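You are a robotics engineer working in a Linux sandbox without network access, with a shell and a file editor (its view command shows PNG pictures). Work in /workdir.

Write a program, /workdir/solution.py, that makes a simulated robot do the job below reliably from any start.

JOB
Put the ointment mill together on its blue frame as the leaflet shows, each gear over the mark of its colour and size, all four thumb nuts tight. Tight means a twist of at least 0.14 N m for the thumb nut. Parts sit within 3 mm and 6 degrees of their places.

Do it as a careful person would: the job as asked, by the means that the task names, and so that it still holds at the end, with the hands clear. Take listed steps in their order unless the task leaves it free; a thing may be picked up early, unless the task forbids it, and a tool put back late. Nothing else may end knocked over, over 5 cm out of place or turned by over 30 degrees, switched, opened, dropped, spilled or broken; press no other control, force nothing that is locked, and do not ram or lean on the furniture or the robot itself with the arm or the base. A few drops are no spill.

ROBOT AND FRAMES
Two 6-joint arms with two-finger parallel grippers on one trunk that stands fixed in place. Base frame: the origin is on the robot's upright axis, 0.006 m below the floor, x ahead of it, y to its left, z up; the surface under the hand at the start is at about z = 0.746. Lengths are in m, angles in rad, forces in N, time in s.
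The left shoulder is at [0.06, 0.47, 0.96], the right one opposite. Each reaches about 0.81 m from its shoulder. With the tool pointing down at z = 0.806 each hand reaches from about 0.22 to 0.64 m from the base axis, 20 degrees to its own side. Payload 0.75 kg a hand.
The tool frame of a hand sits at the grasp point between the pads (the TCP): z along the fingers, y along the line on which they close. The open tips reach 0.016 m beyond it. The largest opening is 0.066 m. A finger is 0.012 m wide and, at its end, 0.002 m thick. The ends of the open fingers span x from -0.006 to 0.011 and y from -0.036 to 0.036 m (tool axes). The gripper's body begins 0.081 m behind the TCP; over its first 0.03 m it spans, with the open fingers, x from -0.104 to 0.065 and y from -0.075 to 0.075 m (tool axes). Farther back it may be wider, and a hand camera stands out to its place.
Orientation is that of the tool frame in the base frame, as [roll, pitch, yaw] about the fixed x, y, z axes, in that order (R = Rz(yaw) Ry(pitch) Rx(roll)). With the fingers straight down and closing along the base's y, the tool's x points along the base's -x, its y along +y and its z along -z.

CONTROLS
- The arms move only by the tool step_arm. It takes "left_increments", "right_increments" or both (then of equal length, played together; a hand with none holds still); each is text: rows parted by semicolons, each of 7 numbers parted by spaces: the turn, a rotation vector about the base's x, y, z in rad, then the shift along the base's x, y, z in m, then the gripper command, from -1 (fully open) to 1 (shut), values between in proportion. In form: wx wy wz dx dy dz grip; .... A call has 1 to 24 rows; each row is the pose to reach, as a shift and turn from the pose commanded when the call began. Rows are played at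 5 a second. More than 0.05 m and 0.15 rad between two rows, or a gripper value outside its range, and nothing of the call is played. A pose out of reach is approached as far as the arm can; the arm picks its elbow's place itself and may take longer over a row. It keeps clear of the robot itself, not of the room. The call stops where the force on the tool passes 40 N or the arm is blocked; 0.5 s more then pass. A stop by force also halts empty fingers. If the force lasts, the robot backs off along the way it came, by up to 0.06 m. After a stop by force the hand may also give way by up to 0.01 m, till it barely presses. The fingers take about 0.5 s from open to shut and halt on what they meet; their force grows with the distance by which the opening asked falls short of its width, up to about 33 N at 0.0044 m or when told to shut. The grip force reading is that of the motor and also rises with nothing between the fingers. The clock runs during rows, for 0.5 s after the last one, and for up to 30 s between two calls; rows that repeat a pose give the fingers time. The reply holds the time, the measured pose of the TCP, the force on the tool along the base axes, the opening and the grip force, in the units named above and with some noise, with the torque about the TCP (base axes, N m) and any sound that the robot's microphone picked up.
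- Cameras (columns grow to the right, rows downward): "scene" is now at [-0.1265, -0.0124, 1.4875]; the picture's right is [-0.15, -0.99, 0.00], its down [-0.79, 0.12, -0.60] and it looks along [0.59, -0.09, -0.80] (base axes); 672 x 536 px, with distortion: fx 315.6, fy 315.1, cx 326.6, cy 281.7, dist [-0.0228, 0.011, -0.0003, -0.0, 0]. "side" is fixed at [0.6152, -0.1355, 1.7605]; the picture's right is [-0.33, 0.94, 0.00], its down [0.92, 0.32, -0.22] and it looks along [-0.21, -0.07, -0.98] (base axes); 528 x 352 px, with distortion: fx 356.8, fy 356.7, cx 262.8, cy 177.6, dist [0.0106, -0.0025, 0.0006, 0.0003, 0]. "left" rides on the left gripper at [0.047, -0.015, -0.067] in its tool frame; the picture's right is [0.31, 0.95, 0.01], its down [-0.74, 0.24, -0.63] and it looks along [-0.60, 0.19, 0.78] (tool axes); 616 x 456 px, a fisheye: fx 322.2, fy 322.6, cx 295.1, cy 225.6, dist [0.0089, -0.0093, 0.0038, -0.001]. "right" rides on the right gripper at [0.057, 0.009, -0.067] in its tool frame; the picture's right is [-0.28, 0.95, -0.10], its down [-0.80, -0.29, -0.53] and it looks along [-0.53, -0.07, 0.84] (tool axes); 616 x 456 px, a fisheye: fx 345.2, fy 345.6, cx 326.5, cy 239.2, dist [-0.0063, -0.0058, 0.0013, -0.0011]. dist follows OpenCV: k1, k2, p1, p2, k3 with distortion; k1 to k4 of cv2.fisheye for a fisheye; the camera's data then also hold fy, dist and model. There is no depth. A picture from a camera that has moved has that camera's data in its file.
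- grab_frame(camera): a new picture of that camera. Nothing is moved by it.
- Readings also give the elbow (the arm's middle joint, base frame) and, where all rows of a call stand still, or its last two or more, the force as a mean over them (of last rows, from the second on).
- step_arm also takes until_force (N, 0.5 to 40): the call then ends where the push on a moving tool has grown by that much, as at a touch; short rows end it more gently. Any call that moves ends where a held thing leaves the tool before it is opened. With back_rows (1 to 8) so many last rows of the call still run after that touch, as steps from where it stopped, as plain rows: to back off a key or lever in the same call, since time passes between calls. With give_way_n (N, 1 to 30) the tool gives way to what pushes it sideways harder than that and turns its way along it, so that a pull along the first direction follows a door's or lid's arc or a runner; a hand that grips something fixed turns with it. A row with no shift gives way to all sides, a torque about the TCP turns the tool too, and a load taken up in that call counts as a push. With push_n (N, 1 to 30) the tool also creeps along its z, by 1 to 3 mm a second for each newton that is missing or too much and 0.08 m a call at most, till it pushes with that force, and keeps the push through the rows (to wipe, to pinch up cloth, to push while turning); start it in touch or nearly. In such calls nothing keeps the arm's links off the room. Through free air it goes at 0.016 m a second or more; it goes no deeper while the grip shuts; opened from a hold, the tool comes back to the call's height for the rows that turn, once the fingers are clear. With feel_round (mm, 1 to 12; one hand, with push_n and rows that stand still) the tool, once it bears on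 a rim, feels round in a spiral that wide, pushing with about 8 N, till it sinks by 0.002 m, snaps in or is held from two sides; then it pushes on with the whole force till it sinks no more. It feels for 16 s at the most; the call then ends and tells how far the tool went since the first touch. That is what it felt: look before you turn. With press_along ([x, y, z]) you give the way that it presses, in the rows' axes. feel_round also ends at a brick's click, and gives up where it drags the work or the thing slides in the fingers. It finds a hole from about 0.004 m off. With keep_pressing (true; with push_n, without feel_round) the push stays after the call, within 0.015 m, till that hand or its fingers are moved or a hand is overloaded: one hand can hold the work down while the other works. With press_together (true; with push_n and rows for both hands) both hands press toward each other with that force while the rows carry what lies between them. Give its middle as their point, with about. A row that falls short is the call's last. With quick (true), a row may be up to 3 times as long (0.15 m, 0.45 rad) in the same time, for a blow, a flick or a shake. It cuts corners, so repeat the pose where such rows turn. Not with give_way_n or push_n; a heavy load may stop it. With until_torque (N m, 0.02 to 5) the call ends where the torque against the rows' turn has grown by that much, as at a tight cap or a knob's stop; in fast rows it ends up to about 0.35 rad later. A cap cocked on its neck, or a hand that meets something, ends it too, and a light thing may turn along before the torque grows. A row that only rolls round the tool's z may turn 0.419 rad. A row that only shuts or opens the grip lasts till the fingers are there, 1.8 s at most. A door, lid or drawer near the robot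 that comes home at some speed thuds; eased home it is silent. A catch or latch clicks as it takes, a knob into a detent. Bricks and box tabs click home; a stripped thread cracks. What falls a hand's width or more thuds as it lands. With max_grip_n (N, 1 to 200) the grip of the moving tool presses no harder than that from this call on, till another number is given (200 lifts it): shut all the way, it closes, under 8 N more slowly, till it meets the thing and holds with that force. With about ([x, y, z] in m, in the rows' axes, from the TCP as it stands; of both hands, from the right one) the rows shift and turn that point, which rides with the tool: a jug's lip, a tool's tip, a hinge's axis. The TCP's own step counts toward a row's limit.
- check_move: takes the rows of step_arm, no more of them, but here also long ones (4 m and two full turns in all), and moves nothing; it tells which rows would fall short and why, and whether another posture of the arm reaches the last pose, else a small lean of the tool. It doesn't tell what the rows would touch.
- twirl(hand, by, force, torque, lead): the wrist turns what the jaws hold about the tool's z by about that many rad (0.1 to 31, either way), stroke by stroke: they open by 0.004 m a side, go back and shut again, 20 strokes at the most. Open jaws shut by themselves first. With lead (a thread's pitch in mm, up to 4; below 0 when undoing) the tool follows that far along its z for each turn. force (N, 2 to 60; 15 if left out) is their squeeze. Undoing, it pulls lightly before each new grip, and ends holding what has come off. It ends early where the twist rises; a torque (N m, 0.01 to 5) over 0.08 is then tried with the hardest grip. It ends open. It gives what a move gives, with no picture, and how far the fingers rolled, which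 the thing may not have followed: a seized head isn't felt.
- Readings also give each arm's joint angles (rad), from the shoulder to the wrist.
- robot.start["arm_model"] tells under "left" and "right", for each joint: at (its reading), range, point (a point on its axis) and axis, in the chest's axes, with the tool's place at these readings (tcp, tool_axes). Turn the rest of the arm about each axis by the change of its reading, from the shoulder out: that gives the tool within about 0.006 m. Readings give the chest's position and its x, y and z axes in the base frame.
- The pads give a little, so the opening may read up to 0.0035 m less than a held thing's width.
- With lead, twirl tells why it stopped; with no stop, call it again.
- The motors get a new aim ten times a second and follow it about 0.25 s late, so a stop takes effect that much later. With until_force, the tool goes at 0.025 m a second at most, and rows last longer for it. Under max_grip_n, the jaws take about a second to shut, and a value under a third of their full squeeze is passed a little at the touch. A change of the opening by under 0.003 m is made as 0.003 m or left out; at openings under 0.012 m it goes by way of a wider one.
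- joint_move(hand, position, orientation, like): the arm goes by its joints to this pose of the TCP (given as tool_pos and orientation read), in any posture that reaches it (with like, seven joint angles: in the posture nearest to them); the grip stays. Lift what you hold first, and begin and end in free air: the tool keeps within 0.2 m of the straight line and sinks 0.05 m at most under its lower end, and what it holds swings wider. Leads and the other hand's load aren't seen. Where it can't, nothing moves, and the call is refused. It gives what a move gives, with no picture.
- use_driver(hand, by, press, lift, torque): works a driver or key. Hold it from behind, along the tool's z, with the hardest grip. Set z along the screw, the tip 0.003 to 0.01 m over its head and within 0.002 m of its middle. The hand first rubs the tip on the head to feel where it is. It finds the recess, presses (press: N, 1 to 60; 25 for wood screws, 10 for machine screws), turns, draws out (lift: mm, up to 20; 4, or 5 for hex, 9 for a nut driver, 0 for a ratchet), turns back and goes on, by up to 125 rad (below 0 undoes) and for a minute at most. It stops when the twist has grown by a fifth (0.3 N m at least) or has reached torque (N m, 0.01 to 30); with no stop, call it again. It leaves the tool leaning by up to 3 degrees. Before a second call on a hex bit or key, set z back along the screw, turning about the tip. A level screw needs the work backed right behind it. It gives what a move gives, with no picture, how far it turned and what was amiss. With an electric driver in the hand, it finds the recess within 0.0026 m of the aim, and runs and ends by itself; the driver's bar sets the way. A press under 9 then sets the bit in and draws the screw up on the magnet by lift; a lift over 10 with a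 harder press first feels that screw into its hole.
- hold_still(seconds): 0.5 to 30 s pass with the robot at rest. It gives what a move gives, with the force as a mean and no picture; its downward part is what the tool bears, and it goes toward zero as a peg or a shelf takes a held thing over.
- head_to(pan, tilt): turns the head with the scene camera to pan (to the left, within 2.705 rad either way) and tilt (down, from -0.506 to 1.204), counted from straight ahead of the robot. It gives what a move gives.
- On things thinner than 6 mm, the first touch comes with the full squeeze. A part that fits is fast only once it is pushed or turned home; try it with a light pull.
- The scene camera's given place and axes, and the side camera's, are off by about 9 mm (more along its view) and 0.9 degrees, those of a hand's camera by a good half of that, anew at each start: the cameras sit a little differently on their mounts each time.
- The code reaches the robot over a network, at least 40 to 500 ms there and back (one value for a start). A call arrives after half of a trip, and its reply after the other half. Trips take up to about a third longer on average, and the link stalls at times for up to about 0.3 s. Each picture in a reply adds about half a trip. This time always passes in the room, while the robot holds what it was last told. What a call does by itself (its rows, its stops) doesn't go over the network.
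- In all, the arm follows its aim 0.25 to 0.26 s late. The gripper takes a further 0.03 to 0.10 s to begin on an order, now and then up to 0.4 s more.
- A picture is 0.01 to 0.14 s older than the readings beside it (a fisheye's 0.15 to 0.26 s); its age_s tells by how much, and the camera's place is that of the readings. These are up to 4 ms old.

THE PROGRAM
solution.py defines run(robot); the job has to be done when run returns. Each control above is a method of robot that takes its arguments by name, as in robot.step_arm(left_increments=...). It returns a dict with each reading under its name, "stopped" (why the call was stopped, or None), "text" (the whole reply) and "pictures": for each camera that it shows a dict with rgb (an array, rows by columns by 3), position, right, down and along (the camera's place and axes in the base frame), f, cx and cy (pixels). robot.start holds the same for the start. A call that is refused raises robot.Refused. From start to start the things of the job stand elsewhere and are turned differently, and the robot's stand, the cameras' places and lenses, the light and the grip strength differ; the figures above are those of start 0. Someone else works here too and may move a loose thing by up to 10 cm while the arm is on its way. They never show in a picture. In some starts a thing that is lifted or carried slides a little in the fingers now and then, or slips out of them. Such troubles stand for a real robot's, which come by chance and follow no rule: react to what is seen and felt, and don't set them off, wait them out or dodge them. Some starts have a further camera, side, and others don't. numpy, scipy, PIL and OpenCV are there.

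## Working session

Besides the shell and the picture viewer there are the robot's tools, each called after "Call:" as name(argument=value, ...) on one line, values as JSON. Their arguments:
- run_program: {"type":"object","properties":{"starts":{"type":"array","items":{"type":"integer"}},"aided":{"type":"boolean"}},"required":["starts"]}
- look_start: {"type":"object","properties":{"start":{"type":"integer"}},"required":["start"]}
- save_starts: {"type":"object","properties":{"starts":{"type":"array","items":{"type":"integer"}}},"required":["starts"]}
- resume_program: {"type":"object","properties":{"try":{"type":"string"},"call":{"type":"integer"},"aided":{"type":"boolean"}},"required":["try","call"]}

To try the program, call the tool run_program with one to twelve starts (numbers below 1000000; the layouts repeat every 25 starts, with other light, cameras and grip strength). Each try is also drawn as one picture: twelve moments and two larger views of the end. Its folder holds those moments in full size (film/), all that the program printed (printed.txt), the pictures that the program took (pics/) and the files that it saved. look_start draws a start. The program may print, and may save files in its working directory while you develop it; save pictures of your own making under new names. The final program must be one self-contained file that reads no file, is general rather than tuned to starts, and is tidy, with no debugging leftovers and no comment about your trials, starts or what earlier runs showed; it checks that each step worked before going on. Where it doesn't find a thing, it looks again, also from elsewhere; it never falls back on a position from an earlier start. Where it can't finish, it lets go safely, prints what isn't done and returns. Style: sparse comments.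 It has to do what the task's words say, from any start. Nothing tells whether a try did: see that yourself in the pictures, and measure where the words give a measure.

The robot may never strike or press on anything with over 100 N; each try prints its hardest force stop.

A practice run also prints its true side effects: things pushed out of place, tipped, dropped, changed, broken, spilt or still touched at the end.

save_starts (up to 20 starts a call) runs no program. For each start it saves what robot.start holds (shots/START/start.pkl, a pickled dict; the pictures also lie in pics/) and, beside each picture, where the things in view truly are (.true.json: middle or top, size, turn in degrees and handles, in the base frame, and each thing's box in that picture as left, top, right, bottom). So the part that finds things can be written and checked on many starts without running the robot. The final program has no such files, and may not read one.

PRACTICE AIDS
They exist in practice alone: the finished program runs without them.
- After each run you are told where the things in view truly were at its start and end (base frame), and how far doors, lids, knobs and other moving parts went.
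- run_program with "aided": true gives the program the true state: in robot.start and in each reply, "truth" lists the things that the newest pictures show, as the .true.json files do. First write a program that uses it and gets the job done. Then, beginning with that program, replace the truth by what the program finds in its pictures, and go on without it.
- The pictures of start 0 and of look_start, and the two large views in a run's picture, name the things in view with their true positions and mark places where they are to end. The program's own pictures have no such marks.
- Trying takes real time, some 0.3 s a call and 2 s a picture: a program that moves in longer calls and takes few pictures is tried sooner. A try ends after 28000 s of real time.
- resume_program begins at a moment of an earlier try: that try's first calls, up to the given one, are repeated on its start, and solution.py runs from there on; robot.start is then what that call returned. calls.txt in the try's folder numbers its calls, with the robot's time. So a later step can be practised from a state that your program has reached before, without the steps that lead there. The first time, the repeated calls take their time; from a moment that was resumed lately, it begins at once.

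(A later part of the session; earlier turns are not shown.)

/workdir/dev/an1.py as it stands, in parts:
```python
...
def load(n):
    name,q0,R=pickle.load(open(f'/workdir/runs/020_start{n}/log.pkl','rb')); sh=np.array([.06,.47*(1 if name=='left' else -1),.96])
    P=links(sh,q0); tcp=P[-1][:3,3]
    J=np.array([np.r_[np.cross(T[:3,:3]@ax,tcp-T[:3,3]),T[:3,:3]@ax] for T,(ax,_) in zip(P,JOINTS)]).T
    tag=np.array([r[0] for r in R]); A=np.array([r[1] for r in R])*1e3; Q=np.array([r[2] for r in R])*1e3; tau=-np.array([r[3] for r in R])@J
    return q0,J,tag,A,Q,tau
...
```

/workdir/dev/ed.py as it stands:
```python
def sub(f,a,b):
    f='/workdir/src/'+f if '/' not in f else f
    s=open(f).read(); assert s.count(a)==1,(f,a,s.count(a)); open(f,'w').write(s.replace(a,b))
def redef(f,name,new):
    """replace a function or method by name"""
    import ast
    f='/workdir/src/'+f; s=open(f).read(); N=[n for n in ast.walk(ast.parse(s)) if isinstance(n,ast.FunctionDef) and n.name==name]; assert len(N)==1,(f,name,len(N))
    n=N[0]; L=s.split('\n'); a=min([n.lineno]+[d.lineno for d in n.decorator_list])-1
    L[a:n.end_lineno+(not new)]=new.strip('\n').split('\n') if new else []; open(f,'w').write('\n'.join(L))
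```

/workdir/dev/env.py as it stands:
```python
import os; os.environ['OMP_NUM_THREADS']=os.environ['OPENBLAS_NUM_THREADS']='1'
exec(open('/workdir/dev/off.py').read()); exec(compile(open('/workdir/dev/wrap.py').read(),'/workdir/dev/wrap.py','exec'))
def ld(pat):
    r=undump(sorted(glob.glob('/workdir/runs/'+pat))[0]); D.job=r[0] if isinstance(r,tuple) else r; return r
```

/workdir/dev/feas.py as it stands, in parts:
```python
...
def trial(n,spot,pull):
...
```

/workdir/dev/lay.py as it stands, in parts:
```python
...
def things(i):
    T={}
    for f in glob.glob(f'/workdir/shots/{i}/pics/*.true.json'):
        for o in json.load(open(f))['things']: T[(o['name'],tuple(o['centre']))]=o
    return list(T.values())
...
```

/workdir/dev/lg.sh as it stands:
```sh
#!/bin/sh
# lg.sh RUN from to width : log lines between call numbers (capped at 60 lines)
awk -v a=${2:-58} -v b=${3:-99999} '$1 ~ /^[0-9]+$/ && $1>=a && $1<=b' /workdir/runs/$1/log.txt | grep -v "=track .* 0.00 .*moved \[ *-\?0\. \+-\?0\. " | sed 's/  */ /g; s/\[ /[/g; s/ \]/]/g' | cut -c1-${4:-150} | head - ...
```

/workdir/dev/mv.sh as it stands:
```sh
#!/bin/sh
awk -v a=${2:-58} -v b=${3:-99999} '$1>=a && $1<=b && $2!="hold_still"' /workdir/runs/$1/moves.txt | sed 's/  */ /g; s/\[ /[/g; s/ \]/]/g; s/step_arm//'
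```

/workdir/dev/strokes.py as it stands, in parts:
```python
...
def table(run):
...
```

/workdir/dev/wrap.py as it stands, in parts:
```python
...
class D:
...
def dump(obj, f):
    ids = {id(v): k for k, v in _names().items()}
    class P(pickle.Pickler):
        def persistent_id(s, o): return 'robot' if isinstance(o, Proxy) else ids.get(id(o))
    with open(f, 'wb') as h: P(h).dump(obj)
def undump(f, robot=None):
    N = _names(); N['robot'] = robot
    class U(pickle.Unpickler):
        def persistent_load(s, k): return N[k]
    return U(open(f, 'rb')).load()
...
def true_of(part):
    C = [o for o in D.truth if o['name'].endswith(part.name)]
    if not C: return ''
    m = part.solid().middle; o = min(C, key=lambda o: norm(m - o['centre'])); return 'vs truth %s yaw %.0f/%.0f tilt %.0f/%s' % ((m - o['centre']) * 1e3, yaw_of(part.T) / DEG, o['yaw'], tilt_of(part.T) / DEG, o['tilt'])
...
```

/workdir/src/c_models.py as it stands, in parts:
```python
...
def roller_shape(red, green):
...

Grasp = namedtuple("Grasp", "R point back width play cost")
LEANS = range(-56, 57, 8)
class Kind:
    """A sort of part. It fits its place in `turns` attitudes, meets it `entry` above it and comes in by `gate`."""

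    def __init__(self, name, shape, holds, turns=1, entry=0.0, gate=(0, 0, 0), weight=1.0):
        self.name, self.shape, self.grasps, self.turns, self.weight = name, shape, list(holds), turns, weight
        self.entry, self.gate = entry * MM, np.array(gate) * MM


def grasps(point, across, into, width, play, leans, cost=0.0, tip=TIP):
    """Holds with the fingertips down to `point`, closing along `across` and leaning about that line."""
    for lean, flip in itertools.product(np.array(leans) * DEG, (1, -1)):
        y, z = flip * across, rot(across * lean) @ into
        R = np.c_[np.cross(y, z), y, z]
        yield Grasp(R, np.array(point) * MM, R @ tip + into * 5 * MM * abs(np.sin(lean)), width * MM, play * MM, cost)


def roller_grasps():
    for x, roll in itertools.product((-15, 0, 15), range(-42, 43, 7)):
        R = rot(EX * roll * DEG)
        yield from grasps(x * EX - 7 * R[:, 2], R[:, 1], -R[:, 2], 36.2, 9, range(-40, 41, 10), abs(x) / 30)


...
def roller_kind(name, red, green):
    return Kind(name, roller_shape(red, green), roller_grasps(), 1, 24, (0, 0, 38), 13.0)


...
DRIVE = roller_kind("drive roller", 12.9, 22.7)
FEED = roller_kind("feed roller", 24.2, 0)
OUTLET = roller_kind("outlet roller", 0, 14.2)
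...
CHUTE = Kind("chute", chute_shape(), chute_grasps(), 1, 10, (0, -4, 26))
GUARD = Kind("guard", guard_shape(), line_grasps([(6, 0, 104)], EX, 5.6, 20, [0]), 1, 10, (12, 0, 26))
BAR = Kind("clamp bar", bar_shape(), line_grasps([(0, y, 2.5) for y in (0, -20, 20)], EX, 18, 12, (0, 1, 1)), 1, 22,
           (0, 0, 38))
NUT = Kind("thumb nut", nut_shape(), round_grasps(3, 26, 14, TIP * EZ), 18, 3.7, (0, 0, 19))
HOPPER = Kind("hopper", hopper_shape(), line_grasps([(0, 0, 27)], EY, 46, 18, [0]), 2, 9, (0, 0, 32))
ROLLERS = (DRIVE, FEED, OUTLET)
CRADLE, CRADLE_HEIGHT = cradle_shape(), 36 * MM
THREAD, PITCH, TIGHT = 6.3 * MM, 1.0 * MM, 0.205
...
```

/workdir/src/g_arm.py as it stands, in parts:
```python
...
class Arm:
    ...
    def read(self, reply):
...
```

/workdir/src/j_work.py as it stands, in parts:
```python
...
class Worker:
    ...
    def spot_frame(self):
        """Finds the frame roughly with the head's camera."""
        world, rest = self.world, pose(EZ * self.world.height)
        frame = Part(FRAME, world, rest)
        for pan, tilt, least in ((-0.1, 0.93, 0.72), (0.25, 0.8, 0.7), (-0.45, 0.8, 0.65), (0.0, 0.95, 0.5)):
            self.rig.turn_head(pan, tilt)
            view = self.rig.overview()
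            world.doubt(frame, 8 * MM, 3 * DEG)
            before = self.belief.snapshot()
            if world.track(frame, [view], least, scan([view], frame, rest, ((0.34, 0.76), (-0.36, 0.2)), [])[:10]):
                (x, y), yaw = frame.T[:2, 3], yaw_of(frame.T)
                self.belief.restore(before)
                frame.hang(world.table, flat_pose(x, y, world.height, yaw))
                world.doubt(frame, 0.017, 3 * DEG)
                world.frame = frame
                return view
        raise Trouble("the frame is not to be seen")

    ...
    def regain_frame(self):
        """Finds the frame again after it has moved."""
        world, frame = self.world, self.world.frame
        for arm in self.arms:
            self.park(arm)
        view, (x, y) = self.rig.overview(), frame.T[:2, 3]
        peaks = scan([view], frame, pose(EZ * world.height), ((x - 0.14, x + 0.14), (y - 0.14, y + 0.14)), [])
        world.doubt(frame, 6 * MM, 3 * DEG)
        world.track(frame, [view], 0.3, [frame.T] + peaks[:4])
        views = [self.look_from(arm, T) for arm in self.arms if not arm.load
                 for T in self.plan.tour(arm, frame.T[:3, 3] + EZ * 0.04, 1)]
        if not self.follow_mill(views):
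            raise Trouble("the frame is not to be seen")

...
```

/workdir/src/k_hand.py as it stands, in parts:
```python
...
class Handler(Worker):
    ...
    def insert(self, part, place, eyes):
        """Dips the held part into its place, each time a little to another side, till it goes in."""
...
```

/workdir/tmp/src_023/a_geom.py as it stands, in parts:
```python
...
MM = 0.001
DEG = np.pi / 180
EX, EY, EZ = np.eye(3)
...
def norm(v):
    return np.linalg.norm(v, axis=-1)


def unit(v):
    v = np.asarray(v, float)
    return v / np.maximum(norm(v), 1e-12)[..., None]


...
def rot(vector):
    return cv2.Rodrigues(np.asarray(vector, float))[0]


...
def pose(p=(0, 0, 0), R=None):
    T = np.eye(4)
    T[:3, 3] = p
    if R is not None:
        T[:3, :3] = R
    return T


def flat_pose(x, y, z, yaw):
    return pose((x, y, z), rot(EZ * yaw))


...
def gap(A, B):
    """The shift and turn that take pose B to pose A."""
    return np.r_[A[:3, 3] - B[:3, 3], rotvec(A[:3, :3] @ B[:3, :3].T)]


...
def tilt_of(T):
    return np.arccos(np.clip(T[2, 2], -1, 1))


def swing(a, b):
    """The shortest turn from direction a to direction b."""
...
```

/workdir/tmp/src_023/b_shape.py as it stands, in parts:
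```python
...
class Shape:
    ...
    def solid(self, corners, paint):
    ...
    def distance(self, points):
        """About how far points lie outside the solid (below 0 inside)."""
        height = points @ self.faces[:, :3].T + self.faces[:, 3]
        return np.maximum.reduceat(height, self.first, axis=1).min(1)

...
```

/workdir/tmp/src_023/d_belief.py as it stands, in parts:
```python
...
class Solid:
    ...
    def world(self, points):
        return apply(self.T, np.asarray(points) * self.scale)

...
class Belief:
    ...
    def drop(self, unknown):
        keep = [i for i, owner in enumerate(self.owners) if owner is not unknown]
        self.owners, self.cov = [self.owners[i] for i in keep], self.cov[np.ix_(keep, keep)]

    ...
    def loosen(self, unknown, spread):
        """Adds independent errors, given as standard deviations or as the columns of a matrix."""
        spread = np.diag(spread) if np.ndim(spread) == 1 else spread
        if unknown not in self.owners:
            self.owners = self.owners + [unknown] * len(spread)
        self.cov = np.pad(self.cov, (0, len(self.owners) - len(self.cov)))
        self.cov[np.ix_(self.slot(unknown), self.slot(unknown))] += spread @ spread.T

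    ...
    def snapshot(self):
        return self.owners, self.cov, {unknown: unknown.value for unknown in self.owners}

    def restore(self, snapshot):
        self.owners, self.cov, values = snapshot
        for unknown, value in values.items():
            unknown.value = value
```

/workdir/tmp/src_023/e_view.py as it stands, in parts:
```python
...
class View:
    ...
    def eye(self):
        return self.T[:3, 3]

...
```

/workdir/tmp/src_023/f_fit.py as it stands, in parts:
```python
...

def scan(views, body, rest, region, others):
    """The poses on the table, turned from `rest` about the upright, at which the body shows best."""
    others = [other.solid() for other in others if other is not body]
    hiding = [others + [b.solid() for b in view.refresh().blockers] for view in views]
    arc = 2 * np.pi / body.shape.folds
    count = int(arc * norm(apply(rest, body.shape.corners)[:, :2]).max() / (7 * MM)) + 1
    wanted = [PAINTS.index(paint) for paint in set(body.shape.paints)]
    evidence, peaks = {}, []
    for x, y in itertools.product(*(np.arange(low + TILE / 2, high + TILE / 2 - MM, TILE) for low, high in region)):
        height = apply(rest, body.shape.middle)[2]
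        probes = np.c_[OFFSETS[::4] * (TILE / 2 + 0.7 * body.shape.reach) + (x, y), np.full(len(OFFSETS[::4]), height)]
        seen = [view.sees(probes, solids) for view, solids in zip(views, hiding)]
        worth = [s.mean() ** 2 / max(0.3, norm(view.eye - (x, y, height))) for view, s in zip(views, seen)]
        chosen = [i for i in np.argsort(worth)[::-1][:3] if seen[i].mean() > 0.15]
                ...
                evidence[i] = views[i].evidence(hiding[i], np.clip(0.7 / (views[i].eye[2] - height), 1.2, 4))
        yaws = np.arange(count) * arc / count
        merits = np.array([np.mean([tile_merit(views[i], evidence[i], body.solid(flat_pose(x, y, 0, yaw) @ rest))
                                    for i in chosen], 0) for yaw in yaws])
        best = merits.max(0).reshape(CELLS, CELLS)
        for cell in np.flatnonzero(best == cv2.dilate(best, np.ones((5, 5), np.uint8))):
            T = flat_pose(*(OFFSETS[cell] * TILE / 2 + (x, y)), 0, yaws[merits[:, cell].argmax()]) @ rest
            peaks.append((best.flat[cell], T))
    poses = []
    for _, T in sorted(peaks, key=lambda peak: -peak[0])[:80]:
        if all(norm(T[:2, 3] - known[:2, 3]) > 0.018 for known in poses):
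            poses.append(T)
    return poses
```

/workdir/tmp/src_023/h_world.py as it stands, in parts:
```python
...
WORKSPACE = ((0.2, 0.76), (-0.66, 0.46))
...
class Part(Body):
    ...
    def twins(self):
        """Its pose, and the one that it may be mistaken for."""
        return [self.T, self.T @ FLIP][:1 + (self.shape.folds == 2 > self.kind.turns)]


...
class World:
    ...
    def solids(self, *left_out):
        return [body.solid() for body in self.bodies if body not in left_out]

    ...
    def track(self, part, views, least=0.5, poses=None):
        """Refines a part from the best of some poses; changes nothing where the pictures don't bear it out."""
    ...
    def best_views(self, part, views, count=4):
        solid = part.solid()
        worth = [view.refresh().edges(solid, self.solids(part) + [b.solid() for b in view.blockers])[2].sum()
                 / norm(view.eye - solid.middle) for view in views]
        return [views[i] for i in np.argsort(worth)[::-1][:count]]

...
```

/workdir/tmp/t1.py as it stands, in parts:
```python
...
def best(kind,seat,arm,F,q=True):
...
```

View /workdir/tmp/m.png

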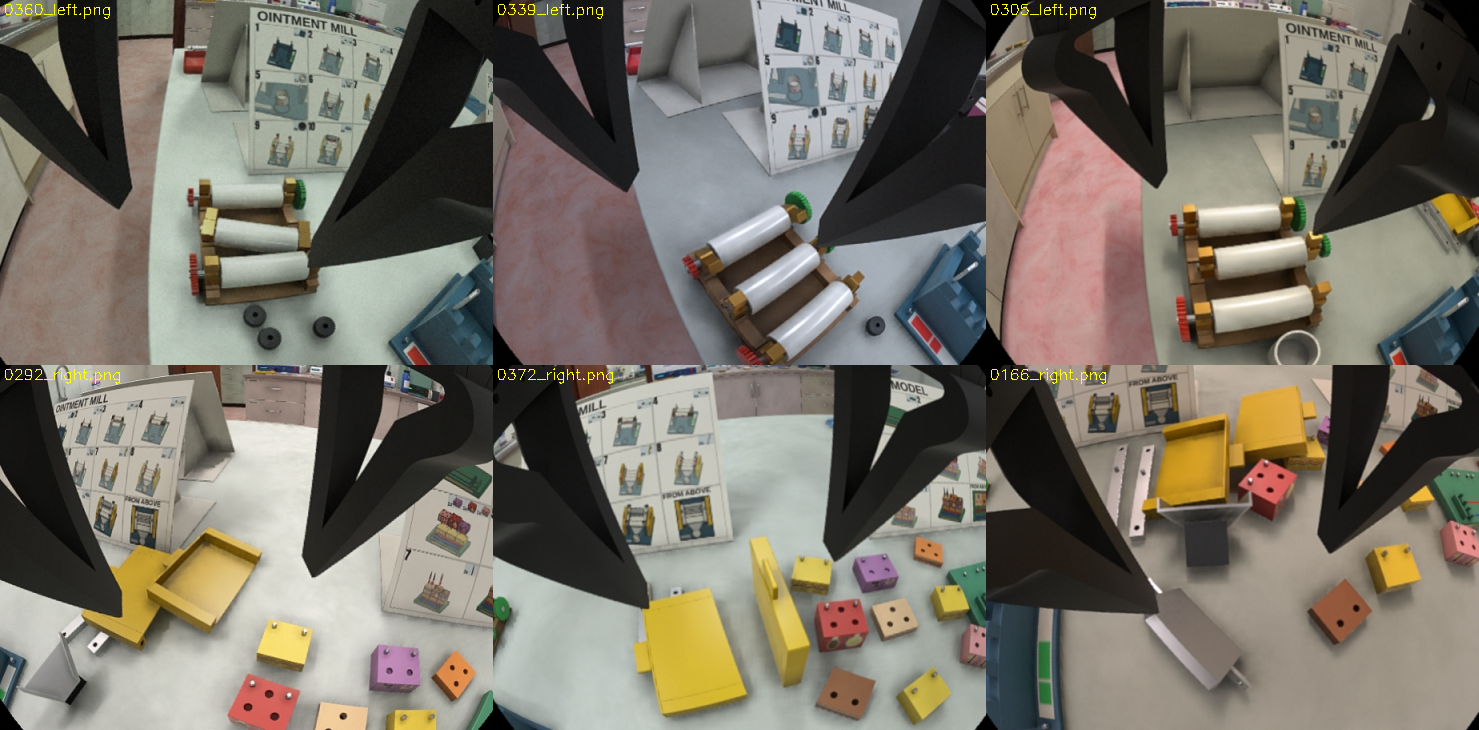

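```bash
cd /workdir; dev/lg.sh 025_start6 329 372 170 40; dev/mv.sh 025_start6 340 366 | cut -c1-170;  cat > tmp/t2.py <<'E'
exec(open('/workdir/dev/env.py').read())
from scipy.spatial import Delaunay
for k in (CHUTE,HOPPER,GUARD,BAR,DRIVE,FEED,OUTLET):
    s=k.shape; H=[ConvexHull(p) for p in s.pieces]; v=np.array([h.volume for h in H]); com=(v@np.array([p.mean(0) for p in s.pieces]))/v.sum()
    h=ConvexHull(s.corners); eq=np.unique(h.equations.round(3),axis=0); out=[]
    for e in eq:
        n=unit(e[:3]); d=s.corners@n; P=s.corners[d>d.max()-2e-4]; R=rot(swing(n,-EZ)); Q=(P-com)@R.T
        try: hh=ConvexHull(Q[:,:2])
        except: continue
        m=-hh.equations[:,2].max()
        if m>0.0005: out.append((round(np.arccos(-n[2])/DEG),round(np.arctan2(n[1],n[0])/DEG),'crit',round(np.arctan2(m,-Q[0,2])/DEG)))
    print(k.name,com*1e3,sorted(set(out)))
for n in sorted(os.listdir('shots')):
    if n.isdigit():
        t=[(o['name'],o['tilt']) for o in things(int(n)) if o.get('tilt',0)>3 and 'block' not in o['name']]
        if t: print(n,t)
E
python3 tmp/t2.py
```

```text
 329 476 FELL pot vs truth [-7.8 -1.9 83.] yaw -0/-57 tilt 6/90
 329 476 =best_carry thumb nut <right c0.7 lean30 drop0>
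 329 476 pick thumb nut <right c0.7 lean30 drop0>
 329 476 reach_for thumb nut <right c0.7 lean30 drop0>
 330 481 =travel right [342.3 118.2 808.8]@70 [-3.7 -7. 6.2 -1.3 0.7 0.1]
 332 482 =track thumb nut 0.75 ['0.82/68', 'p1.00'] moved [-0.7 -0.8 0.2 0. 0. 0.] vs truth [-5.7 -0.2 0.5] yaw 0/175 tilt 0/0
 333 484 =settle True 1 [1. -0.9 -1. -0.2 -0.1 -0.2] b [-2 -18 -15 0 -5 0] q3 0.86
 335 485 =track thumb nut 0.74 ['0.80/71', 'p1.00'] moved [-0.2 -0.7 -0.1 -0. 0. 0.] vs truth [-5.8 -0.7 0.5] yaw 0/175 tilt 0/0
 337 487 =settle True 2 [0.3 0.1 0.4 -0.2 0.1 0.1] b [-2 -18 -13 3 -1 -3] q3 0.85
 338 488 =settle False 1 [3. 2.2 5.9 0.9 -0. -0.2] b [0 -15 -13 0 3 -1] q3 0.85
 342 492 =settle False 4 [7.1 3.5 9.4 0.3 0.7 -1.5] b [9 1 4 -6 9 -27] q3 0.81
 346 496 =settle False 4 [8.5 0.3 10.2 1. -0.4 -1.3] b [26 20 13 -7 15 -48] q3 0.85
 346 496 TROUBLE reach_for the right hand's fingers don't get to their place
 346 496 skipped the right hand's fingers don't get to their place
 346 496 let_go left
 346 496 let_go right
 346 496 =best_carry clamp bar None
 346 496 =best_carry guard <right c0.1 lean0 drop0>
 346 496 pick guard <right c0.1 lean0 drop0>
 346 496 reach_for guard <right c0.1 lean0 drop0>
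 347 497 !! step_arm stopped in row 1 (right hand): the force on the tool passed its limit at 40 N (the readings are from after the stop); the commanded pose is now the m
 350 505 =travel right [574.3 -399.6 901.7]@0 [-3. 0.2 0.5 -0.3 1.3 -0.]
 352 506 =track guard 0.84 ['0.89/112', 'p1.00', '0.71/106', 'p1.00'] moved [3.2 4.5 -0.3 0. 0. 0.] vs truth [-4.6 0.8 -0.2] yaw -72/-72 tilt 0/0
 354 509 =settle True 2 [-0.1 0.3 -1.5 -0.1 1.3 0.1] b [-1 -14 -7 2 -2 -3] q3 0.95
 356 510 =track guard 0.80 ['0.85/91', 'p1.00', '0.64/86', 'p1.00'] moved [0.5 0.2 -0.1 0. 0. 0.1] vs truth [-4.2 0.9 -0.2] yaw -72/-72 tilt 0/0
 357 511 =settle True 1 [1. 0.1 0.8 0.1 0.5 0.] b [-1 -14 -6 2 -2 -2] q3 0.97
 358 512 =settle False 1 [0.7 0.1 -2.2 0.1 0.1 0.] b [-1 -17 -4 2 -2 -2] q3 1.00
 361 515 =settle True 3 [0.6 -0.1 -0.9 -0.1 0.5 0.] b [-1 -22 -4 1 -2 -3] q3 1.00
 361 515 =settle True 0 [0.6 -0.1 -0.9 -0.1 0.5 0.] b [-1 -22 -4 1 -2 -3] q3 1.00
 362 516 =set_grip right 0.00 4.90
 365 519 =track guard 0.75 ['0.83/58'] moved [-0.7 -0.4 -0.1 -0.3 0.3 -0.1] vs truth [-4. 0.4 -0.6] yaw -72/-72 tilt 1/1
 366 521 !! step_arm stopped in row 7 (right hand): the held thing left the tool; the commanded pose is now the measured one
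 367 522 =set_grip right 13.17 12.90
 370 529 =travel right [471.6 -426.9 990.]@15 [-0.2 -0.8 2.9 0. 0.7 0.1]
340  r [348.4 124.5 775.6] F[1.6 0.7 11.8] tz-0.06 q6 -0.19 o37.8/0 d[-18.7 0.5 8.2 -2.1 -1.9 -5.4 -150.9]
341  r [350. 123.9 774.4] F[-1.4 -6. 15.8] tz-0.04 q6 -0.18 o37.8/0 d[-16.5 3.3 8. -2.1 -1.7 -4.6 -150.9]
342  r [350.1 123.8 773.4] F[-0.1 -4. 15.1] tz-0.08 q6 -0.18 o37.4/0 d[-17.4 6. 9. -3. -1.2 -4.1 -150.9]
343  r [350.6 123.1 773.7] F[9. 12. 11.7] tz-0.07 q6 -0.19 o37.4/0 d[11.7 -10.7 10.3 -2. 0.2 3.3 -150.9]
344  r [351.2 121.8 773.4] F[0.9 -4.3 20.3] tz-0.07 q6 -0.19 o37.4/0 d[-29.6 7.2 11.4 -3.6 -3. -11. -150.9]
345  r [351.7 120.5 774.3] F[8.8 12.8 15.7] tz-0.05 q6 -0.20 o37.4/0 d[19.3 -13.3 7.4 -2.7 1. 3.6 -150.9]
346  r [351.5 120.5 774.2] F[8.1 7.2 20.4] tz-0.05 q6 -0.19 o37.4/0 d[-19.8 8.6 7.8 -4.4 -2.1 -11.3 -150.9]
347  r [349.3 117.6 767.2] F[-0.1 0.1 0.9] tz0.01 q6 -0.19 o45.5/0 d[-332.9 356.2 -956.8 252.3 -515.7 174.1 -368.6]
348  r [558.6 -196.9 889.1] F[11.5 5.4 -3.6] tz-0.03 q6 -0.20 o45.5/0 d[-271.2 203.1 -551.2 207.7 -318.9 131.6 -368.6]
349  r [576.7 -397.2 908.5] F[7.4 0.8 -3.6] tz-0.05 q6 -0.21 o45.5/0 d[-83.3 175.3 -328.4 19.5 -198.7 15.8 -368.6]
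350 joint_move r [574.3 -399.6 903.8] F[8.6 0.3 2.4] tz-0.03 q6 -0.20 o45.5/0
353  r [579.8 -396.9 877.1] F[-4.2 -1. 3.] tz0.02 q6 -0.20 o25.5/0 d[0.4 11.6 2.1 6.4 5.5 -33.7 237.4]
354  r [580.6 -395. 878.5] F[6. 0.4 -3.2] tz0.00 q6 -0.20 o25.5/0 d[6.2 -29.4 -0.1 2.2 0.9 15.1 237.4]
357  r [582.2 -395. 873.8] F[5.7 1. 2.4] tz0.00 q6 -0.20 o25.5/0 d[-1.2 9.8 0.4 -1.1 -1. -14.7 237.4]
358  r [582. -395. 859.8] F[1.3 0.2 4.3] tz0.01 q6 -0.20 o25.5/0 d[0.1 2.7 -0.3 -1.4 -0.3 -18.1 237.4]
359  r [580.2 -395. 849.6] F[-12.6 -1.5 1.2] tz-0.01 q6 -0.20 o25.5/0 d[-1.3 6.1 0.1 1. 0.2 -6.9 237.4]
360  r [580.4 -394.8 850.8] F[-0.7 -0.7 -5.7] tz-0.02 q6 -0.20 o25.5/0 d[1.2 -30. 1.1 3. -0.1 15.2 237.4]
361  r [581.9 -395.2 852.1] F[17.2 2.8 -3.2] tz-0.03 q6 -0.20 o25.5/0 d[-0.8 -2.7 0.4 0.4 -0.1 0.9 237.4]
362  r [581.5 -395.3 852.4] F[4.8 0.5 0.8] tz-0.01 q6 -0.20 o4.9/32 d[0. 0. 0. 0. 0. 0. 1000.]
363  r [580.7 -395.4 871.] F[3.4 1.8 -7.5] tz-0.03 q6 -0.20 o4.9/33 d[1.2 -4.8 -2.1 0.5 0.6 24. 1000.]
366  r [589.8 -391.7 909.1] F[9. 1.2 1.2] tz0.01 q6 -0.20 o0.0/23 d[-2.1 164.8 1.3 9.3 8. 36.6 1000.]
chute [ 0.  -1.7 29.5] [(0, -180, 'crit', 14), (63, -90, 'crit', 44), (80, -150, 'crit', 13), (80, -30, 'crit', 13), (83, 90, 'crit', 63), (155, -90, 'crit', 24)]
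hopper [-0.   0.  20.8] [(0, 0, 'crit', 21), (70, -90, 'crit', 49), (70, 90, 'crit', 49), (90, 0, 'crit', 1), (90, 180, 'crit', 1), (180, -180, 'crit', 47)]
guard [ 3.3  0.  55.7] [(0, 0, 'crit', 8), (90, -90, 'crit', 5), (90, 0, 'crit', 80), (90, 90, 'crit', 5), (90, 180, 'crit', 72)]
clamp bar [0.  0.1 6. ] [(0, -180, 'crit', 56), (90, -180, 'crit', 33), (90, -90, 'crit', 4), (90, 0, 'crit', 33), (90, 90, 'crit', 4), (175, -90, 'crit', 13)]
drive roller [4.9 0.  0.9] [(11, -100, 'crit', 10), (11, 100, 'crit', 10), (34, -94, 'crit', 9), (34, 94, 'crit', 9), (56, -92, 'crit', 9), (56, 92, 'crit', 9), (79, -92, 'crit', 9), (79, 92, 'crit', 9), (90, -180, 'crit', 7), (90, 0, 'crit', 15), (101, -92, 'crit', 9), (101, 92, 'crit', 9), (114, -92, 'crit', 4), (114, 92, 'crit', 4), (180, 0, 'crit', 11)]
feed roller [-8.3  0.   0.9] [(12, -77, 'crit', 10), (12, 77, 'crit', 10), (34, -85, 'crit', 9), (34, 85, 'crit', 9), (56, -87, 'crit', 9), (56, 87, 'crit', 9), (79, -87, 'crit', 9), (79, 87, 'crit', 9), (90, 0, 'crit', 8), (90, 180, 'crit', 16), (101, -87, 'crit', 9), (101, 87, 'crit', 9), (113, -87, 'crit', 3), (113, 87, 'crit', 3), (180, -180, 'crit', 11)]
outlet roller [3.1 0.  1. ] [(11, -90, 'crit', 10), (11, 90, 'crit', 10), (34, -90, 'crit', 9), (34, 90, 'crit', 9), (56, -90, 'crit', 8), (56, 90, 'crit', 8), (79, -90, 'crit', 8), (79, 90, 'crit', 8), (90, 0, 'crit', 9), (90, 180, 'crit', 8), (101, -90, 'crit', 8), (101, 90, 'crit', 8), (115, -90, 'crit', 6), (115, 90, 'crit', 6), (180, 0, 'crit', 12)]
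```

```bash
cd /workdir; cp -r src tmp/src_025; cat dev/ed.py; python3 - <<'E'
import sys; sys.path.insert(0,'dev')
from ed import *
f='src/c_models.py'
sub(f,'''Grasp = namedtuple("Grasp", "R point back width play cost")''','''Grasp = namedtuple("Grasp", "R point back width play cost endwise", defaults=[False])''')
sub(f,'''    """A sort of part. It fits its place in `turns` attitudes, meets it `entry` above it and comes in by `gate`."""

    def __init__(self, name, shape, holds, turns=1, entry=0.0, gate=(0, 0, 0), weight=1.0):
        self.name, self.shape, self.grasps, self.turns, self.weight = name, shape, list(holds), turns, weight
        self.entry, self.gate = entry * MM, np.array(gate) * MM
''','''    """A sort of part. It fits its place in `turns` attitudes, meets it `entry` above it and comes in by `gate`."""

    def __init__(self, name, shape, holds, turns=1, entry=0.0, gate=(0, 0, 0), weight=1.0):
        self.name, self.shape, self.grasps, self.turns, self.weight = name, shape, list(holds), turns, weight
        self.entry, self.gate = entry * MM, np.array(gate) * MM
        self.symmetries = [flat_pose(0, 0, 0, 2 * np.pi * i / turns) for i in range(turns)]
        self.attitudes, self.rescues = [np.eye(3)], []

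    def topples(self, falls, *holds):
        """Notes how it can lie when fallen over (by how many degrees, toward which side) and how it is held then."""
        self.attitudes += [rot(rot(EZ * side * DEG) @ EY * tilt * DEG) for tilt, side in sorted(falls)]
        self.rescues = list(itertools.chain(*holds))
''')
sub(f,'''def roller_grasps():
    for x, roll in itertools.product((-15, 0, 15), range(-42, 43, 7)):
        R = rot(EX * roll * DEG)
        yield from grasps(x * EX - 7 * R[:, 2], R[:, 1], -R[:, 2], 36.2, 9, range(-40, 41, 10), abs(x) / 30)
''','''def all_round(centre, across, depth, width, play, cost=0.0):
    """Holds from every side, closing along `across`, with the fingertips `depth` past the centre."""
    for angle in np.arange(0, 360, 15) * DEG:
        into = rot(across * angle) @ unit(np.cross(across, EZ if abs(across[2]) < 0.5 else EX))
        for grasp in grasps(centre + depth * into, across, into, width, play, [0], cost):
            yield grasp._replace(endwise=True)


def diameters(height, depth, width, play):
    return [all_round(EZ * height, rot(EZ * yaw * DEG) @ EX, depth, width, play) for yaw in range(0, 180, 20)]


def roller_grasps(places=(-15, 0, 15), rolls=range(-42, 43, 7)):
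    for x, roll in itertools.product(places, rolls):
        R = rot(EX * roll * DEG)
        yield from grasps(x * EX - 7 * R[:, 2], R[:, 1], -R[:, 2], 36.2, 9, range(-40, 41, 10), abs(x) / 30)
''')
sub(f,'''    return Kind(name, roller_shape(red, green), roller_grasps(), 1, 24, (0, 0, 38), 13.0)
''','''    kind = Kind(name, roller_shape(red, green), roller_grasps(), 1, 24, (0, 0, 38), 13.0)
    kind.topples(itertools.product((25, 50, 85, 115), (-90, 90)), roller_grasps([0], range(50, 311, 10)))
    return kind
''')
sub(f,'''ROLLERS = (DRIVE, FEED, OUTLET)
''','''POT.topples([(90, 0), (180, 0)], *diameters(16, 6, 50, 16))
NUT.topples([(45, 0), (90, 0), (180, 0)], *diameters(10.4, 2, 26, 14))
BAR.topples([(45, 0), (45, 180), (90, 0), (90, 180), (175, -90)], all_round((0, 0, 6), EZ, 0, 11.9, 10))
GUARD.topples([(90, 0), (90, 180)], all_round((6, 0, 112), EY, 2, 43.4, 12))
HOPPER.topples([(70, -90), (70, 90), (180, 90)],
               *(all_round((47.8 * side, 0, 35), unit((7, 0, -side)), 4, 2.1, 12) for side in (-1, 1)))
CHUTE.topples([(63, -90), (80, -30), (80, -150), (83, 90), (155, -90)], all_round((0, 0, 22), EX, 5, 43.8, 14),
              all_round((0, 0, 20), EY, 5, 17.6, 14), all_round((0, 11, 57.4), unit((0, -20.3, 44)), 3, 3, 10, 1))
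ROLLERS = (DRIVE, FEED, OUTLET)
''')
sub('src/f_fit.py','''    arc = 2 * np.pi / body.shape.folds
''','''    arc = 2 * np.pi / (body.shape.folds if abs(rest[2, 2]) > 0.99 else 1)
''')
f='src/h_world.py'
redef(f,'doubt','''    def rest(self, kind, attitude, lift=0.0):
        """The pose of a part that lies on the table in this attitude, about the base's axis."""
        corners = kind.shape.corners @ attitude.T * self.size
        middle = (corners.min(0) + corners.max(0)) / 2
        return pose((-middle[0], -middle[1], self.height + lift - corners[:, 2].min()), attitude)

    def stands(self, part):
        """Whether the part is taken to stand squarely on the table."""
        return part.parent is self.table and tilt_of(part.T) < 0.1 * DEG and part.T[2, 3] < self.height + 5 * MM

    def doubt(self, part, shift, turn, afresh=True):
        """Lets a part be off by about this much, in the ways in which it can move."""
        rise, tilt = (0.2 * MM, 0) if self.stands(part) else (np.clip(2 * MM, shift / 2, shift), turn)
        if afresh:
            self.belief.drop(part.offset)
        self.belief.loosen(part.offset, np.kron(np.eye(2), part.T[:3, :3].T) * [shift, shift, rise, tilt, tilt, turn])
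''')
redef(f,'find','''    def trial(self, kind, T, views, shift, turn):
        """The score and the pose of a part that is fitted from T on; the belief stays as it is."""
        part, before = Part(kind, self, T), self.belief.snapshot()
        self.doubt(part, shift, turn)
        result = self.track(part, self.best_views(part, views), 0.3, part.twins()), part.T
        self.belief.restore(before)
        return result

    def upright_trials(self, kind, views, region, count):
        rest, trials = pose(EZ * (self.height + CRADLE_HEIGHT * self.size * (kind in ROLLERS))), []
        for _, T in scan(views, Part(kind, self, rest), rest, region, self.bodies)[:10 + 6 * count]:
            if len(trials) < 3 + 2 * count or sum(score > 0.62 for score, _ in trials) < count:
                trials.append(self.trial(kind, T, views, 5 * MM, 3 * DEG))
        return trials

    def fallen_trials(self, kind, views, region):
        """Trials in every attitude, on the table or on top of something."""
        rests = [self.rest(kind, attitude, lift) for attitude in kind.attitudes for lift in (0, 0.012, 0.024)]
        peaks = [peak for rest in rests for peak in scan(views, Part(kind, self, rest), rest, region, self.bodies)[:4]]
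        trials = best_first(peaks)[:24]
        for keep, shift, turn in ((8, 6 * MM, 8 * DEG), (5, 3 * MM, 6 * DEG), (5, 2 * MM, 3 * DEG)):
            trials = best_first([self.trial(kind, T, views, shift, turn) for _, T in trials])[:keep]
        return [(score - 0.04, T) for score, T in trials]

    def find(self, kind, views, region=WORKSPACE, count=1, fallen=False):
        """Looks for parts of one kind and adds those that it finds."""
        trials, found = self.upright_trials(kind, views, region, count), []
        for score, T in best_first(trials + (self.fallen_trials(kind, views, region) if fallen else [])):
            part = Part(kind, self, T)
            inside = part.solid().world(part.shape.inside)
            if score > 0.52 and len(found) < count and all(s.distance(inside, MM) > 0 for s in self.solids(self.cradle)):
                self.parts.append(part)
                found.append(part)
        return found
''')
sub('src/f_fit.py','''    poses = []
    for _, T in sorted(peaks, key=lambda peak: -peak[0])[:80]:
        if all(norm(T[:2, 3] - known[:2, 3]) > 0.018 for known in poses):
            poses.append(T)
    return poses
''','''    distinct = []
    for merit, T in best_first(peaks)[:80]:
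        if all(norm(T[:2, 3] - known[:2, 3]) > 0.018 for _, known in distinct):
            distinct.append((merit, T))
    return distinct
''')
sub('src/f_fit.py','''def scan(views, body, rest, region, others):
    """The poses on the table, turned from `rest` about the upright, at which the body shows best."""''','''def best_first(scored):
    return sorted(scored, key=lambda entry: -entry[0])


def scan(views, body, rest, region, others):
    """The merits and poses, turned from `rest` about the upright, at which the body shows best on the table."""''')
sub('src/j_work.py','''            if world.track(frame, [view], least, scan([view], frame, rest, ((0.34, 0.76), (-0.36, 0.2)), [])[:10]):''','''            peaks = scan([view], frame, rest, ((0.34, 0.76), (-0.36, 0.2)), [])
            if world.track(frame, [view], least, [T for _, T in peaks[:10]]):''')
sub('src/j_work.py','''[frame.T] + peaks[:4])''','''[frame.T] + [T for _, T in peaks[:4]])''')
E
cat > dev/fell.py <<'E'
# offline: find fallen parts in the saved drop pictures
exec(open('/workdir/dev/env.py').read())
F=sorted(glob.glob('/workdir/runs/025_start*/st/*_fell.pkl'))
if __name__=='__main__':
  for i in eval(sys.argv[1]):
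    f=F[i]; job,part,views=undump(f); D.job=job; w=job.world; t=time.time(); x,y=part.T[:2,3]; reg=((x-.14,x+.14),(y-.14,y+.14)); views=views[:3]
    D.truth=sum((pickle.load(open(v.meta['file'][:-4]+'.truth','rb')) for v in views),[])
    up=best_first(w.upright_trials(part.kind,views,reg,1)); fl=w.fallen_trials(part.kind,views,reg)
    print(i,f[14:],part.name,'cpu',round(time.time()-t))
    last=None
    for s,T in up[:1]+fl:
        if last is None or norm(gap(T,last)*[1,1,1,.02,.02,0])>.004: print('    %.2f'%s,true_of(Part(part.kind,w,T)),flush=True)
        last=T
    pickle.dump(best_first(up+fl),open('/workdir/tmp/fell%d.pkl'%i,'wb'))
E
(python3 dev/fell.py "range(0,23,2)" > tmp/o1.txt & python3 dev/fell.py "range(1,23,2)" > tmp/o2.txt; wait); cat tmp/o1.txt tmp/o2.txt
```

```text
def sub(f,a,b):
    f='/workdir/src/'+f if '/' not in f else f
    s=open(f).read(); assert s.count(a)==1,(f,a,s.count(a)); open(f,'w').write(s.replace(a,b))
def redef(f,name,new):
    """replace a function or method by name"""
    import ast
    f='/workdir/src/'+f; s=open(f).read(); N=[n for n in ast.walk(ast.parse(s)) if isinstance(n,ast.FunctionDef) and n.name==name]; assert len(N)==1,(f,name,len(N))
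    n=N[0]; L=s.split('\n'); a=min([n.lineno]+[d.lineno for d in n.decorator_list])-1
    L[a:n.end_lineno+(not new)]=new.strip('\n').split('\n') if new else []; open(f,'w').write('\n'.join(L))Traceback (most recent call last):
  File "<stdin>", line 64, in <module>
  File "/workdir/dev/ed.py", line 7, in redef
    f='/workdir/src/'+f; s=open(f).read(); N=[n for n in ast.walk(ast.parse(s)) if isinstance(n,ast.FunctionDef) and n.name==name]; assert len(N)==1,(f,name,len(N))
                           ~~~~^^^
FileNotFoundError: [Errno 2] No such file or directory: '/workdir/src/src/h_world.py'
Traceback (most recent call last):
  File "/workdir/dev/fell.py", line 8, in <module>
    up=best_first(w.upright_trials(part.kind,views,reg,1)); fl=w.fallen_trials(part.kind,views,reg)
       ^^^^^^^^^^
NameError: name 'best_first' is not defined
Traceback (most recent call last):
  File "/workdir/dev/fell.py", line 8, in <module>
    up=best_first(w.upright_trials(part.kind,views,reg,1)); fl=w.fallen_trials(part.kind,views,reg)
       ^^^^^^^^^^
NameError: name 'best_first' is not defined
```

```bash
cd /workdir; sed -i "s#    f='/workdir/src/'+f; s=open#    f='/workdir/src/'+f if '/' not in f else f; s=open#" dev/ed.py; python3 - <<'E'
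import sys; sys.path.insert(0,'dev')
from ed import *
f='src/h_world.py'
redef(f,'doubt','''    def rest(self, kind, attitude, lift=0.0):
        """The pose of a part that lies on the table in this attitude, about the base's axis."""
        corners = kind.shape.corners @ attitude.T * self.size
        middle = (corners.min(0) + corners.max(0)) / 2
        return pose((-middle[0], -middle[1], self.height + lift - corners[:, 2].min()), attitude)

    def stands(self, part):
        """Whether the part is taken to stand squarely on the table."""
        return part.parent is self.table and tilt_of(part.T) < 0.1 * DEG and part.T[2, 3] < self.height + 5 * MM

    def doubt(self, part, shift, turn, afresh=True):
        """Lets a part be off by about this much, in the ways in which it can move."""
        rise, tilt = (0.2 * MM, 0) if self.stands(part) else (np.clip(2 * MM, shift / 2, shift), turn)
        if afresh:
            self.belief.drop(part.offset)
        self.belief.loosen(part.offset, np.kron(np.eye(2), part.T[:3, :3].T) * [shift, shift, rise, tilt, tilt, turn])
''')
redef(f,'find','''    def trial(self, kind, T, views, shift, turn):
        """The score and the pose of a part that is fitted from T on; the belief stays as it is."""
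        part, before = Part(kind, self, T), self.belief.snapshot()
        self.doubt(part, shift, turn)
        result = self.track(part, self.best_views(part, views), 0.3, part.twins()), part.T
        self.belief.restore(before)
        return result

    def upright_trials(self, kind, views, region, count):
        rest, trials = pose(EZ * (self.height + CRADLE_HEIGHT * self.size * (kind in ROLLERS))), []
        for _, T in scan(views, Part(kind, self, rest), rest, region, self.bodies)[:10 + 6 * count]:
            if len(trials) < 3 + 2 * count or sum(score > 0.62 for score, _ in trials) < count:
                trials.append(self.trial(kind, T, views, 5 * MM, 3 * DEG))
        return trials

    def fallen_trials(self, kind, views, region):
        """Trials in every attitude, on the table or on top of something."""
        rests = [self.rest(kind, attitude, lift) for attitude in kind.attitudes for lift in (0, 0.012, 0.024)]
        peaks = [peak for rest in rests for peak in scan(views, Part(kind, self, rest), rest, region, self.bodies)[:4]]
        trials = best_first(peaks)[:24]
        for keep, shift, turn in ((8, 6 * MM, 8 * DEG), (5, 3 * MM, 6 * DEG), (5, 2 * MM, 3 * DEG)):
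            trials = best_first([self.trial(kind, T, views, shift, turn) for _, T in trials])[:keep]
        return [(score - 0.04, T) for score, T in trials]

    def find(self, kind, views, region=WORKSPACE, count=1, fallen=False):
        """Looks for parts of one kind and adds those that it finds."""
        trials, found = self.upright_trials(kind, views, region, count), []
        for score, T in best_first(trials + (self.fallen_trials(kind, views, region) if fallen else [])):
            part = Part(kind, self, T)
            inside = part.solid().world(part.shape.inside)
            if score > 0.52 and len(found) < count and all(s.distance(inside, MM) > 0 for s in self.solids(self.cradle)):
                self.parts.append(part)
                found.append(part)
        return found
''')
sub('src/f_fit.py','''    poses = []
    for _, T in sorted(peaks, key=lambda peak: -peak[0])[:80]:
        if all(norm(T[:2, 3] - known[:2, 3]) > 0.018 for known in poses):
            poses.append(T)
    return poses
''','''    distinct = []
    for merit, T in best_first(peaks)[:80]:
        if all(norm(T[:2, 3] - known[:2, 3]) > 0.018 for _, known in distinct):
            distinct.append((merit, T))
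    return distinct
''')
sub('src/f_fit.py','''def scan(views, body, rest, region, others):
    """The poses on the table, turned from `rest` about the upright, at which the body shows best."""''','''def best_first(scored):
    return sorted(scored, key=lambda entry: -entry[0])


def scan(views, body, rest, region, others):
    """The merits and poses, turned from `rest` about the upright, at which the body shows best on the table."""''')
sub('src/j_work.py','''            if world.track(frame, [view], least, scan([view], frame, rest, ((0.34, 0.76), (-0.36, 0.2)), [])[:10]):''','''            peaks = scan([view], frame, rest, ((0.34, 0.76), (-0.36, 0.2)), [])
            if world.track(frame, [view], least, [T for _, T in peaks[:10]]):''')
sub('src/j_work.py','''[frame.T] + peaks[:4])''','''[frame.T] + [T for _, T in peaks[:4]])''')
E
(timeout 570 python3 dev/fell.py "range(0,23,2)" > tmp/o1.txt & timeout 570 python3 dev/fell.py "range(1,23,2)" > tmp/o2.txt; wait); cat tmp/o1.txt tmp/o2.txt | grep -v "=track"
```

```text
0 025_start12/st/0189_fell.pkl chute cpu 27
    0.32 vs truth [-36.4  -7.   16.3] yaw -12/-118 tilt 0/63
    0.49 vs truth [ 4.1 -0.1 -0.4] yaw -118/-118 tilt 63/63
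    0.32 vs truth [-23.4   4.3  16.3] yaw -115/-118 tilt 0/63
    0.29 vs truth [ 5.3 -1.7  6.7] yaw 61/-118 tilt 89/63
    0.27 vs truth [ 22.  -15.1  40.1] yaw -158/-118 tilt 18/63
2 025_start12/st/0259_fell.pkl pot cpu 8
    0.84 vs truth [ 2.9 -0.5 -0.3] yaw 0/175 tilt 0/0
    0.76 vs truth [ 2.8 -0.4  1. ] yaw -42/175 tilt 178/0
4 025_start12/st/0354_fell.pkl drive roller cpu 16
    0.75 vs truth [ 2.3  1.7 -0. ] yaw -86/-87 tilt 45/47
    0.74 vs truth [ 7.2  1.8 -5. ] yaw -90/-87 tilt 136/47
    0.63 vs truth [ 1.9  1.5 -4.5] yaw -83/-87 tilt 126/47
    0.60 vs truth [6.6 1.9 0.5] yaw -87/-87 tilt 33/47
6 025_start23/st/0203_fell.pkl pot cpu 8
    0.75 vs truth [-0.7 -1.4 -0. ] yaw 0/-137 tilt 0/0
    0.71 vs truth [-0.8 -2.9 -2.5] yaw 154/-137 tilt 173/0
    0.61 vs truth [-3.5 -1.5  3.6] yaw -0/-137 tilt 10/0
    0.58 vs truth [-2.8 -2.4  0.7] yaw 66/-137 tilt 170/0
8 025_start23/st/0270_fell.pkl clamp bar cpu 30
    0.86 vs truth [-4.7 -5.8  0.7] yaw -109/-108 tilt 0/0
    0.84 vs truth [-4.4 -6.4 -8.8] yaw 77/-108 tilt 175/0
    0.84 vs truth [-4.1 -5.8 -0.5] yaw -109/-108 tilt 4/0
    0.84 vs truth [-4.4 -6.4 -8.8] yaw -103/-108 tilt 175/0
    0.84 vs truth [-4.1 -5.8 -0.5] yaw -109/-108 tilt 4/0
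10 025_start23/st/0337_fell.pkl thumb nut cpu 9
    0.90 vs truth [-0.  -4.5  0.5] yaw 0/-81 tilt 0/0
    0.85 vs truth [-0.4 -2.9  0.5] yaw -0/97 tilt 3/0
    0.68 vs truth [-0.5 -2.5  5.4] yaw -111/97 tilt 175/0
12 025_start6/st/0257_fell.pkl chute cpu 27
    0.00 vs truth [ 74.9 -14.3  15.7] yaw -23/-74 tilt 0/63
    0.63 vs truth [-4.   0.8  0.1] yaw -76/-74 tilt 62/63
    0.39 vs truth [-1.1  0.7 10.9] yaw 96/-74 tilt 77/63
    0.33 vs truth [ 2.9 -6.4 13.2] yaw -85/-74 tilt 160/63
    0.29 vs truth [-2.6  2.2 -1.3] yaw 96/-74 tilt 91/63
14 025_start6/st/0329_fell.pkl pot cpu 10
    0.00 vs truth [-6.3 -1.1 -8.2] yaw -0/-57 tilt 0/90
    0.61 vs truth [-4.8 -0.2 -0.2] yaw -148/-57 tilt 90/90
    0.58 vs truth [-4.2 -0.1 -1.2] yaw 33/-57 tilt 89/90
16 025_start6/st/0427_fell.pkl drive roller cpu 27
    0.72 vs truth [-4.4  0.3 -1.4] yaw -89/-89 tilt 1/0
    0.65 vs truth [-5.6  0.2 -1.8] yaw -89/-89 tilt 23/0
18 025_start8/st/0179_fell.pkl hopper cpu 22
    0.00 vs truth [ 3.5 -9.7  6.7] yaw 38/-140 tilt 0/70
    0.70 vs truth [-2.6 -0.   0.3] yaw 40/-140 tilt 70/70
    0.70 vs truth [-2.6 -0.   0.3] yaw -140/-140 tilt 70/70
20 025_start8/st/0250_fell.pkl thumb nut cpu 8
    0.90 vs truth [-2.7 -0.5 -0.1] yaw 0/180 tilt 0/0
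    0.84 vs truth [-2.6 -0.3 -0.1] yaw 0/169 tilt 0/0
    0.73 vs truth [-1.1  1.  -0.2] yaw -139/169 tilt 45/0
    0.71 vs truth [-1.8  1.4  0.3] yaw -137/-151 tilt 50/0
22 025_start8/st/0318_fell.pkl outlet roller cpu 29
    0.48 vs truth [ 2.1 -2.5 -2.1] yaw -98/-92 tilt 4/3
    0.75 vs truth [-3.2 -1.4 -0.2] yaw -92/-92 tilt 3/3
    -0.04 vs truth [126.3 -69.2 -12.5] yaw 173/-92 tilt 50/3
    -0.04 vs truth [111.4 -83.9  -0.5] yaw 153/-92 tilt 50/3
    -0.04 vs truth [120.5 -61.4 -10.9] yaw 160/-92 tilt 25/3
    -0.04 vs truth [106.3 -69.2  -0.5] yaw 173/-92 tilt 50/3
1 025_start12/st/0221_fell.pkl hopper cpu 22
    0.32 vs truth [-0.2  0.9  5.4] yaw 89/-91 tilt 0/70
    0.69 vs truth [ 5.8  0.4 -0.7] yaw -91/-91 tilt 71/70
    0.69 vs truth [ 5.8  0.4 -0.7] yaw 89/-91 tilt 71/70
    0.69 vs truth [ 5.7  0.4 -0.7] yaw -91/-91 tilt 71/70
3 025_start12/st/0297_fell.pkl guard cpu 25
    0.81 vs truth [ 4.   0.3 -0.9] yaw -75/-75 tilt 0/0
    0.38 vs truth [ 5.3  1.  20.8] yaw -75/-75 tilt 1/0
5 025_start23/st/0170_fell.pkl hopper cpu 21
    0.71 vs truth [-4.7 -0.8  0.6] yaw 79/-101 tilt 0/0
    0.42 vs truth [ 4.8 -4.  -6.7] yaw 81/-101 tilt 73/0
7 025_start23/st/0237_fell.pkl thumb nut cpu 9
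    0.90 vs truth [-0.4 -2.9  0.5] yaw -0/97 tilt 0/0
    0.70 vs truth [-0.7 -2.7  5.7] yaw 39/97 tilt 174/0
    0.68 vs truth [ 1.2 -6.5 -0. ] yaw 112/173 tilt 48/0
9 025_start23/st/0305_fell.pkl guard cpu 26
    0.30 vs truth [ 36.5 -28.9  37.5] yaw 129/-66 tilt 0/84
    0.82 vs truth [-6.2 -6.  -1. ] yaw 83/103 tilt 80/80
11 025_start23/st/0373_fell.pkl outlet roller cpu 32
    0.00 vs truth [  89.7 -123.2    3.2] yaw 123/-110 tilt 0/74
    0.29 vs truth [111.1 -52.    8.7] yaw -161/-110 tilt 24/74
    -0.04 vs truth [108.7 -74.6   8.4] yaw 163/-110 tilt 50/74
    -0.04 vs truth [109.  -36.8   9.9] yaw -175/-110 tilt 25/74
    -0.04 vs truth [107.8 -66.6   9.9] yaw 155/-110 tilt 25/74
    -0.04 vs truth [109.  -34.1   2.5] yaw 153/-110 tilt 115/74
13 025_start6/st/0292_fell.pkl hopper cpu 23
    0.00 vs truth [-30.5  19.3   6.4] yaw 60/-120 tilt 0/70
    0.71 vs truth [-3.8  0.4  0.1] yaw -121/-120 tilt 71/70
    0.71 vs truth [-3.8  0.4  0.1] yaw 59/-120 tilt 71/70
    0.71 vs truth [-3.8  0.4  0.1] yaw -121/-120 tilt 71/70
    0.71 vs truth [-3.8  0.4  0.1] yaw 59/-120 tilt 71/70
    0.71 vs truth [-3.8  0.4  0.1] yaw -121/-120 tilt 71/70
15 025_start6/st/0385_fell.pkl guard cpu 25
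    0.80 vs truth [-3.5 -0.2 -0.2] yaw 101/101 tilt 0/0
    0.73 vs truth [-3.9 -0.  -0.5] yaw -76/-126 tilt 88/87
17 025_start8/st/0147_fell.pkl chute cpu 26
    0.00 vs truth [-26.1 -11.8  17.2] yaw -94/89 tilt 0/63
    0.61 vs truth [-3.9 -0.8  0.8] yaw 89/89 tilt 63/63
    0.32 vs truth [-6.6 -1.8 11.3] yaw -91/89 tilt 87/63
    0.30 vs truth [-18.1  12.8   3.7] yaw 131/89 tilt 84/63
    0.30 vs truth [-9.  -1.1 15.9] yaw -78/89 tilt 88/63
19 025_start8/st/0214_fell.pkl pot cpu 8
    0.82 vs truth [-2.5 -0.5 -0.2] yaw -0/-52 tilt 0/0
21 025_start8/st/0282_fell.pkl thumb nut cpu 8
    0.88 vs truth [-2.5 -0.5 -0.1] yaw 0/169 tilt 0/0
    0.82 vs truth [-2.4 -0.1 -0.1] yaw 0/-151 tilt 0/0
    0.78 vs truth [-2.3 -0.6 -4.8] yaw 0/34 tilt 1/180
    0.78 vs truth [-2.4 -0.6  0.3] yaw -8/34 tilt 179/180
```

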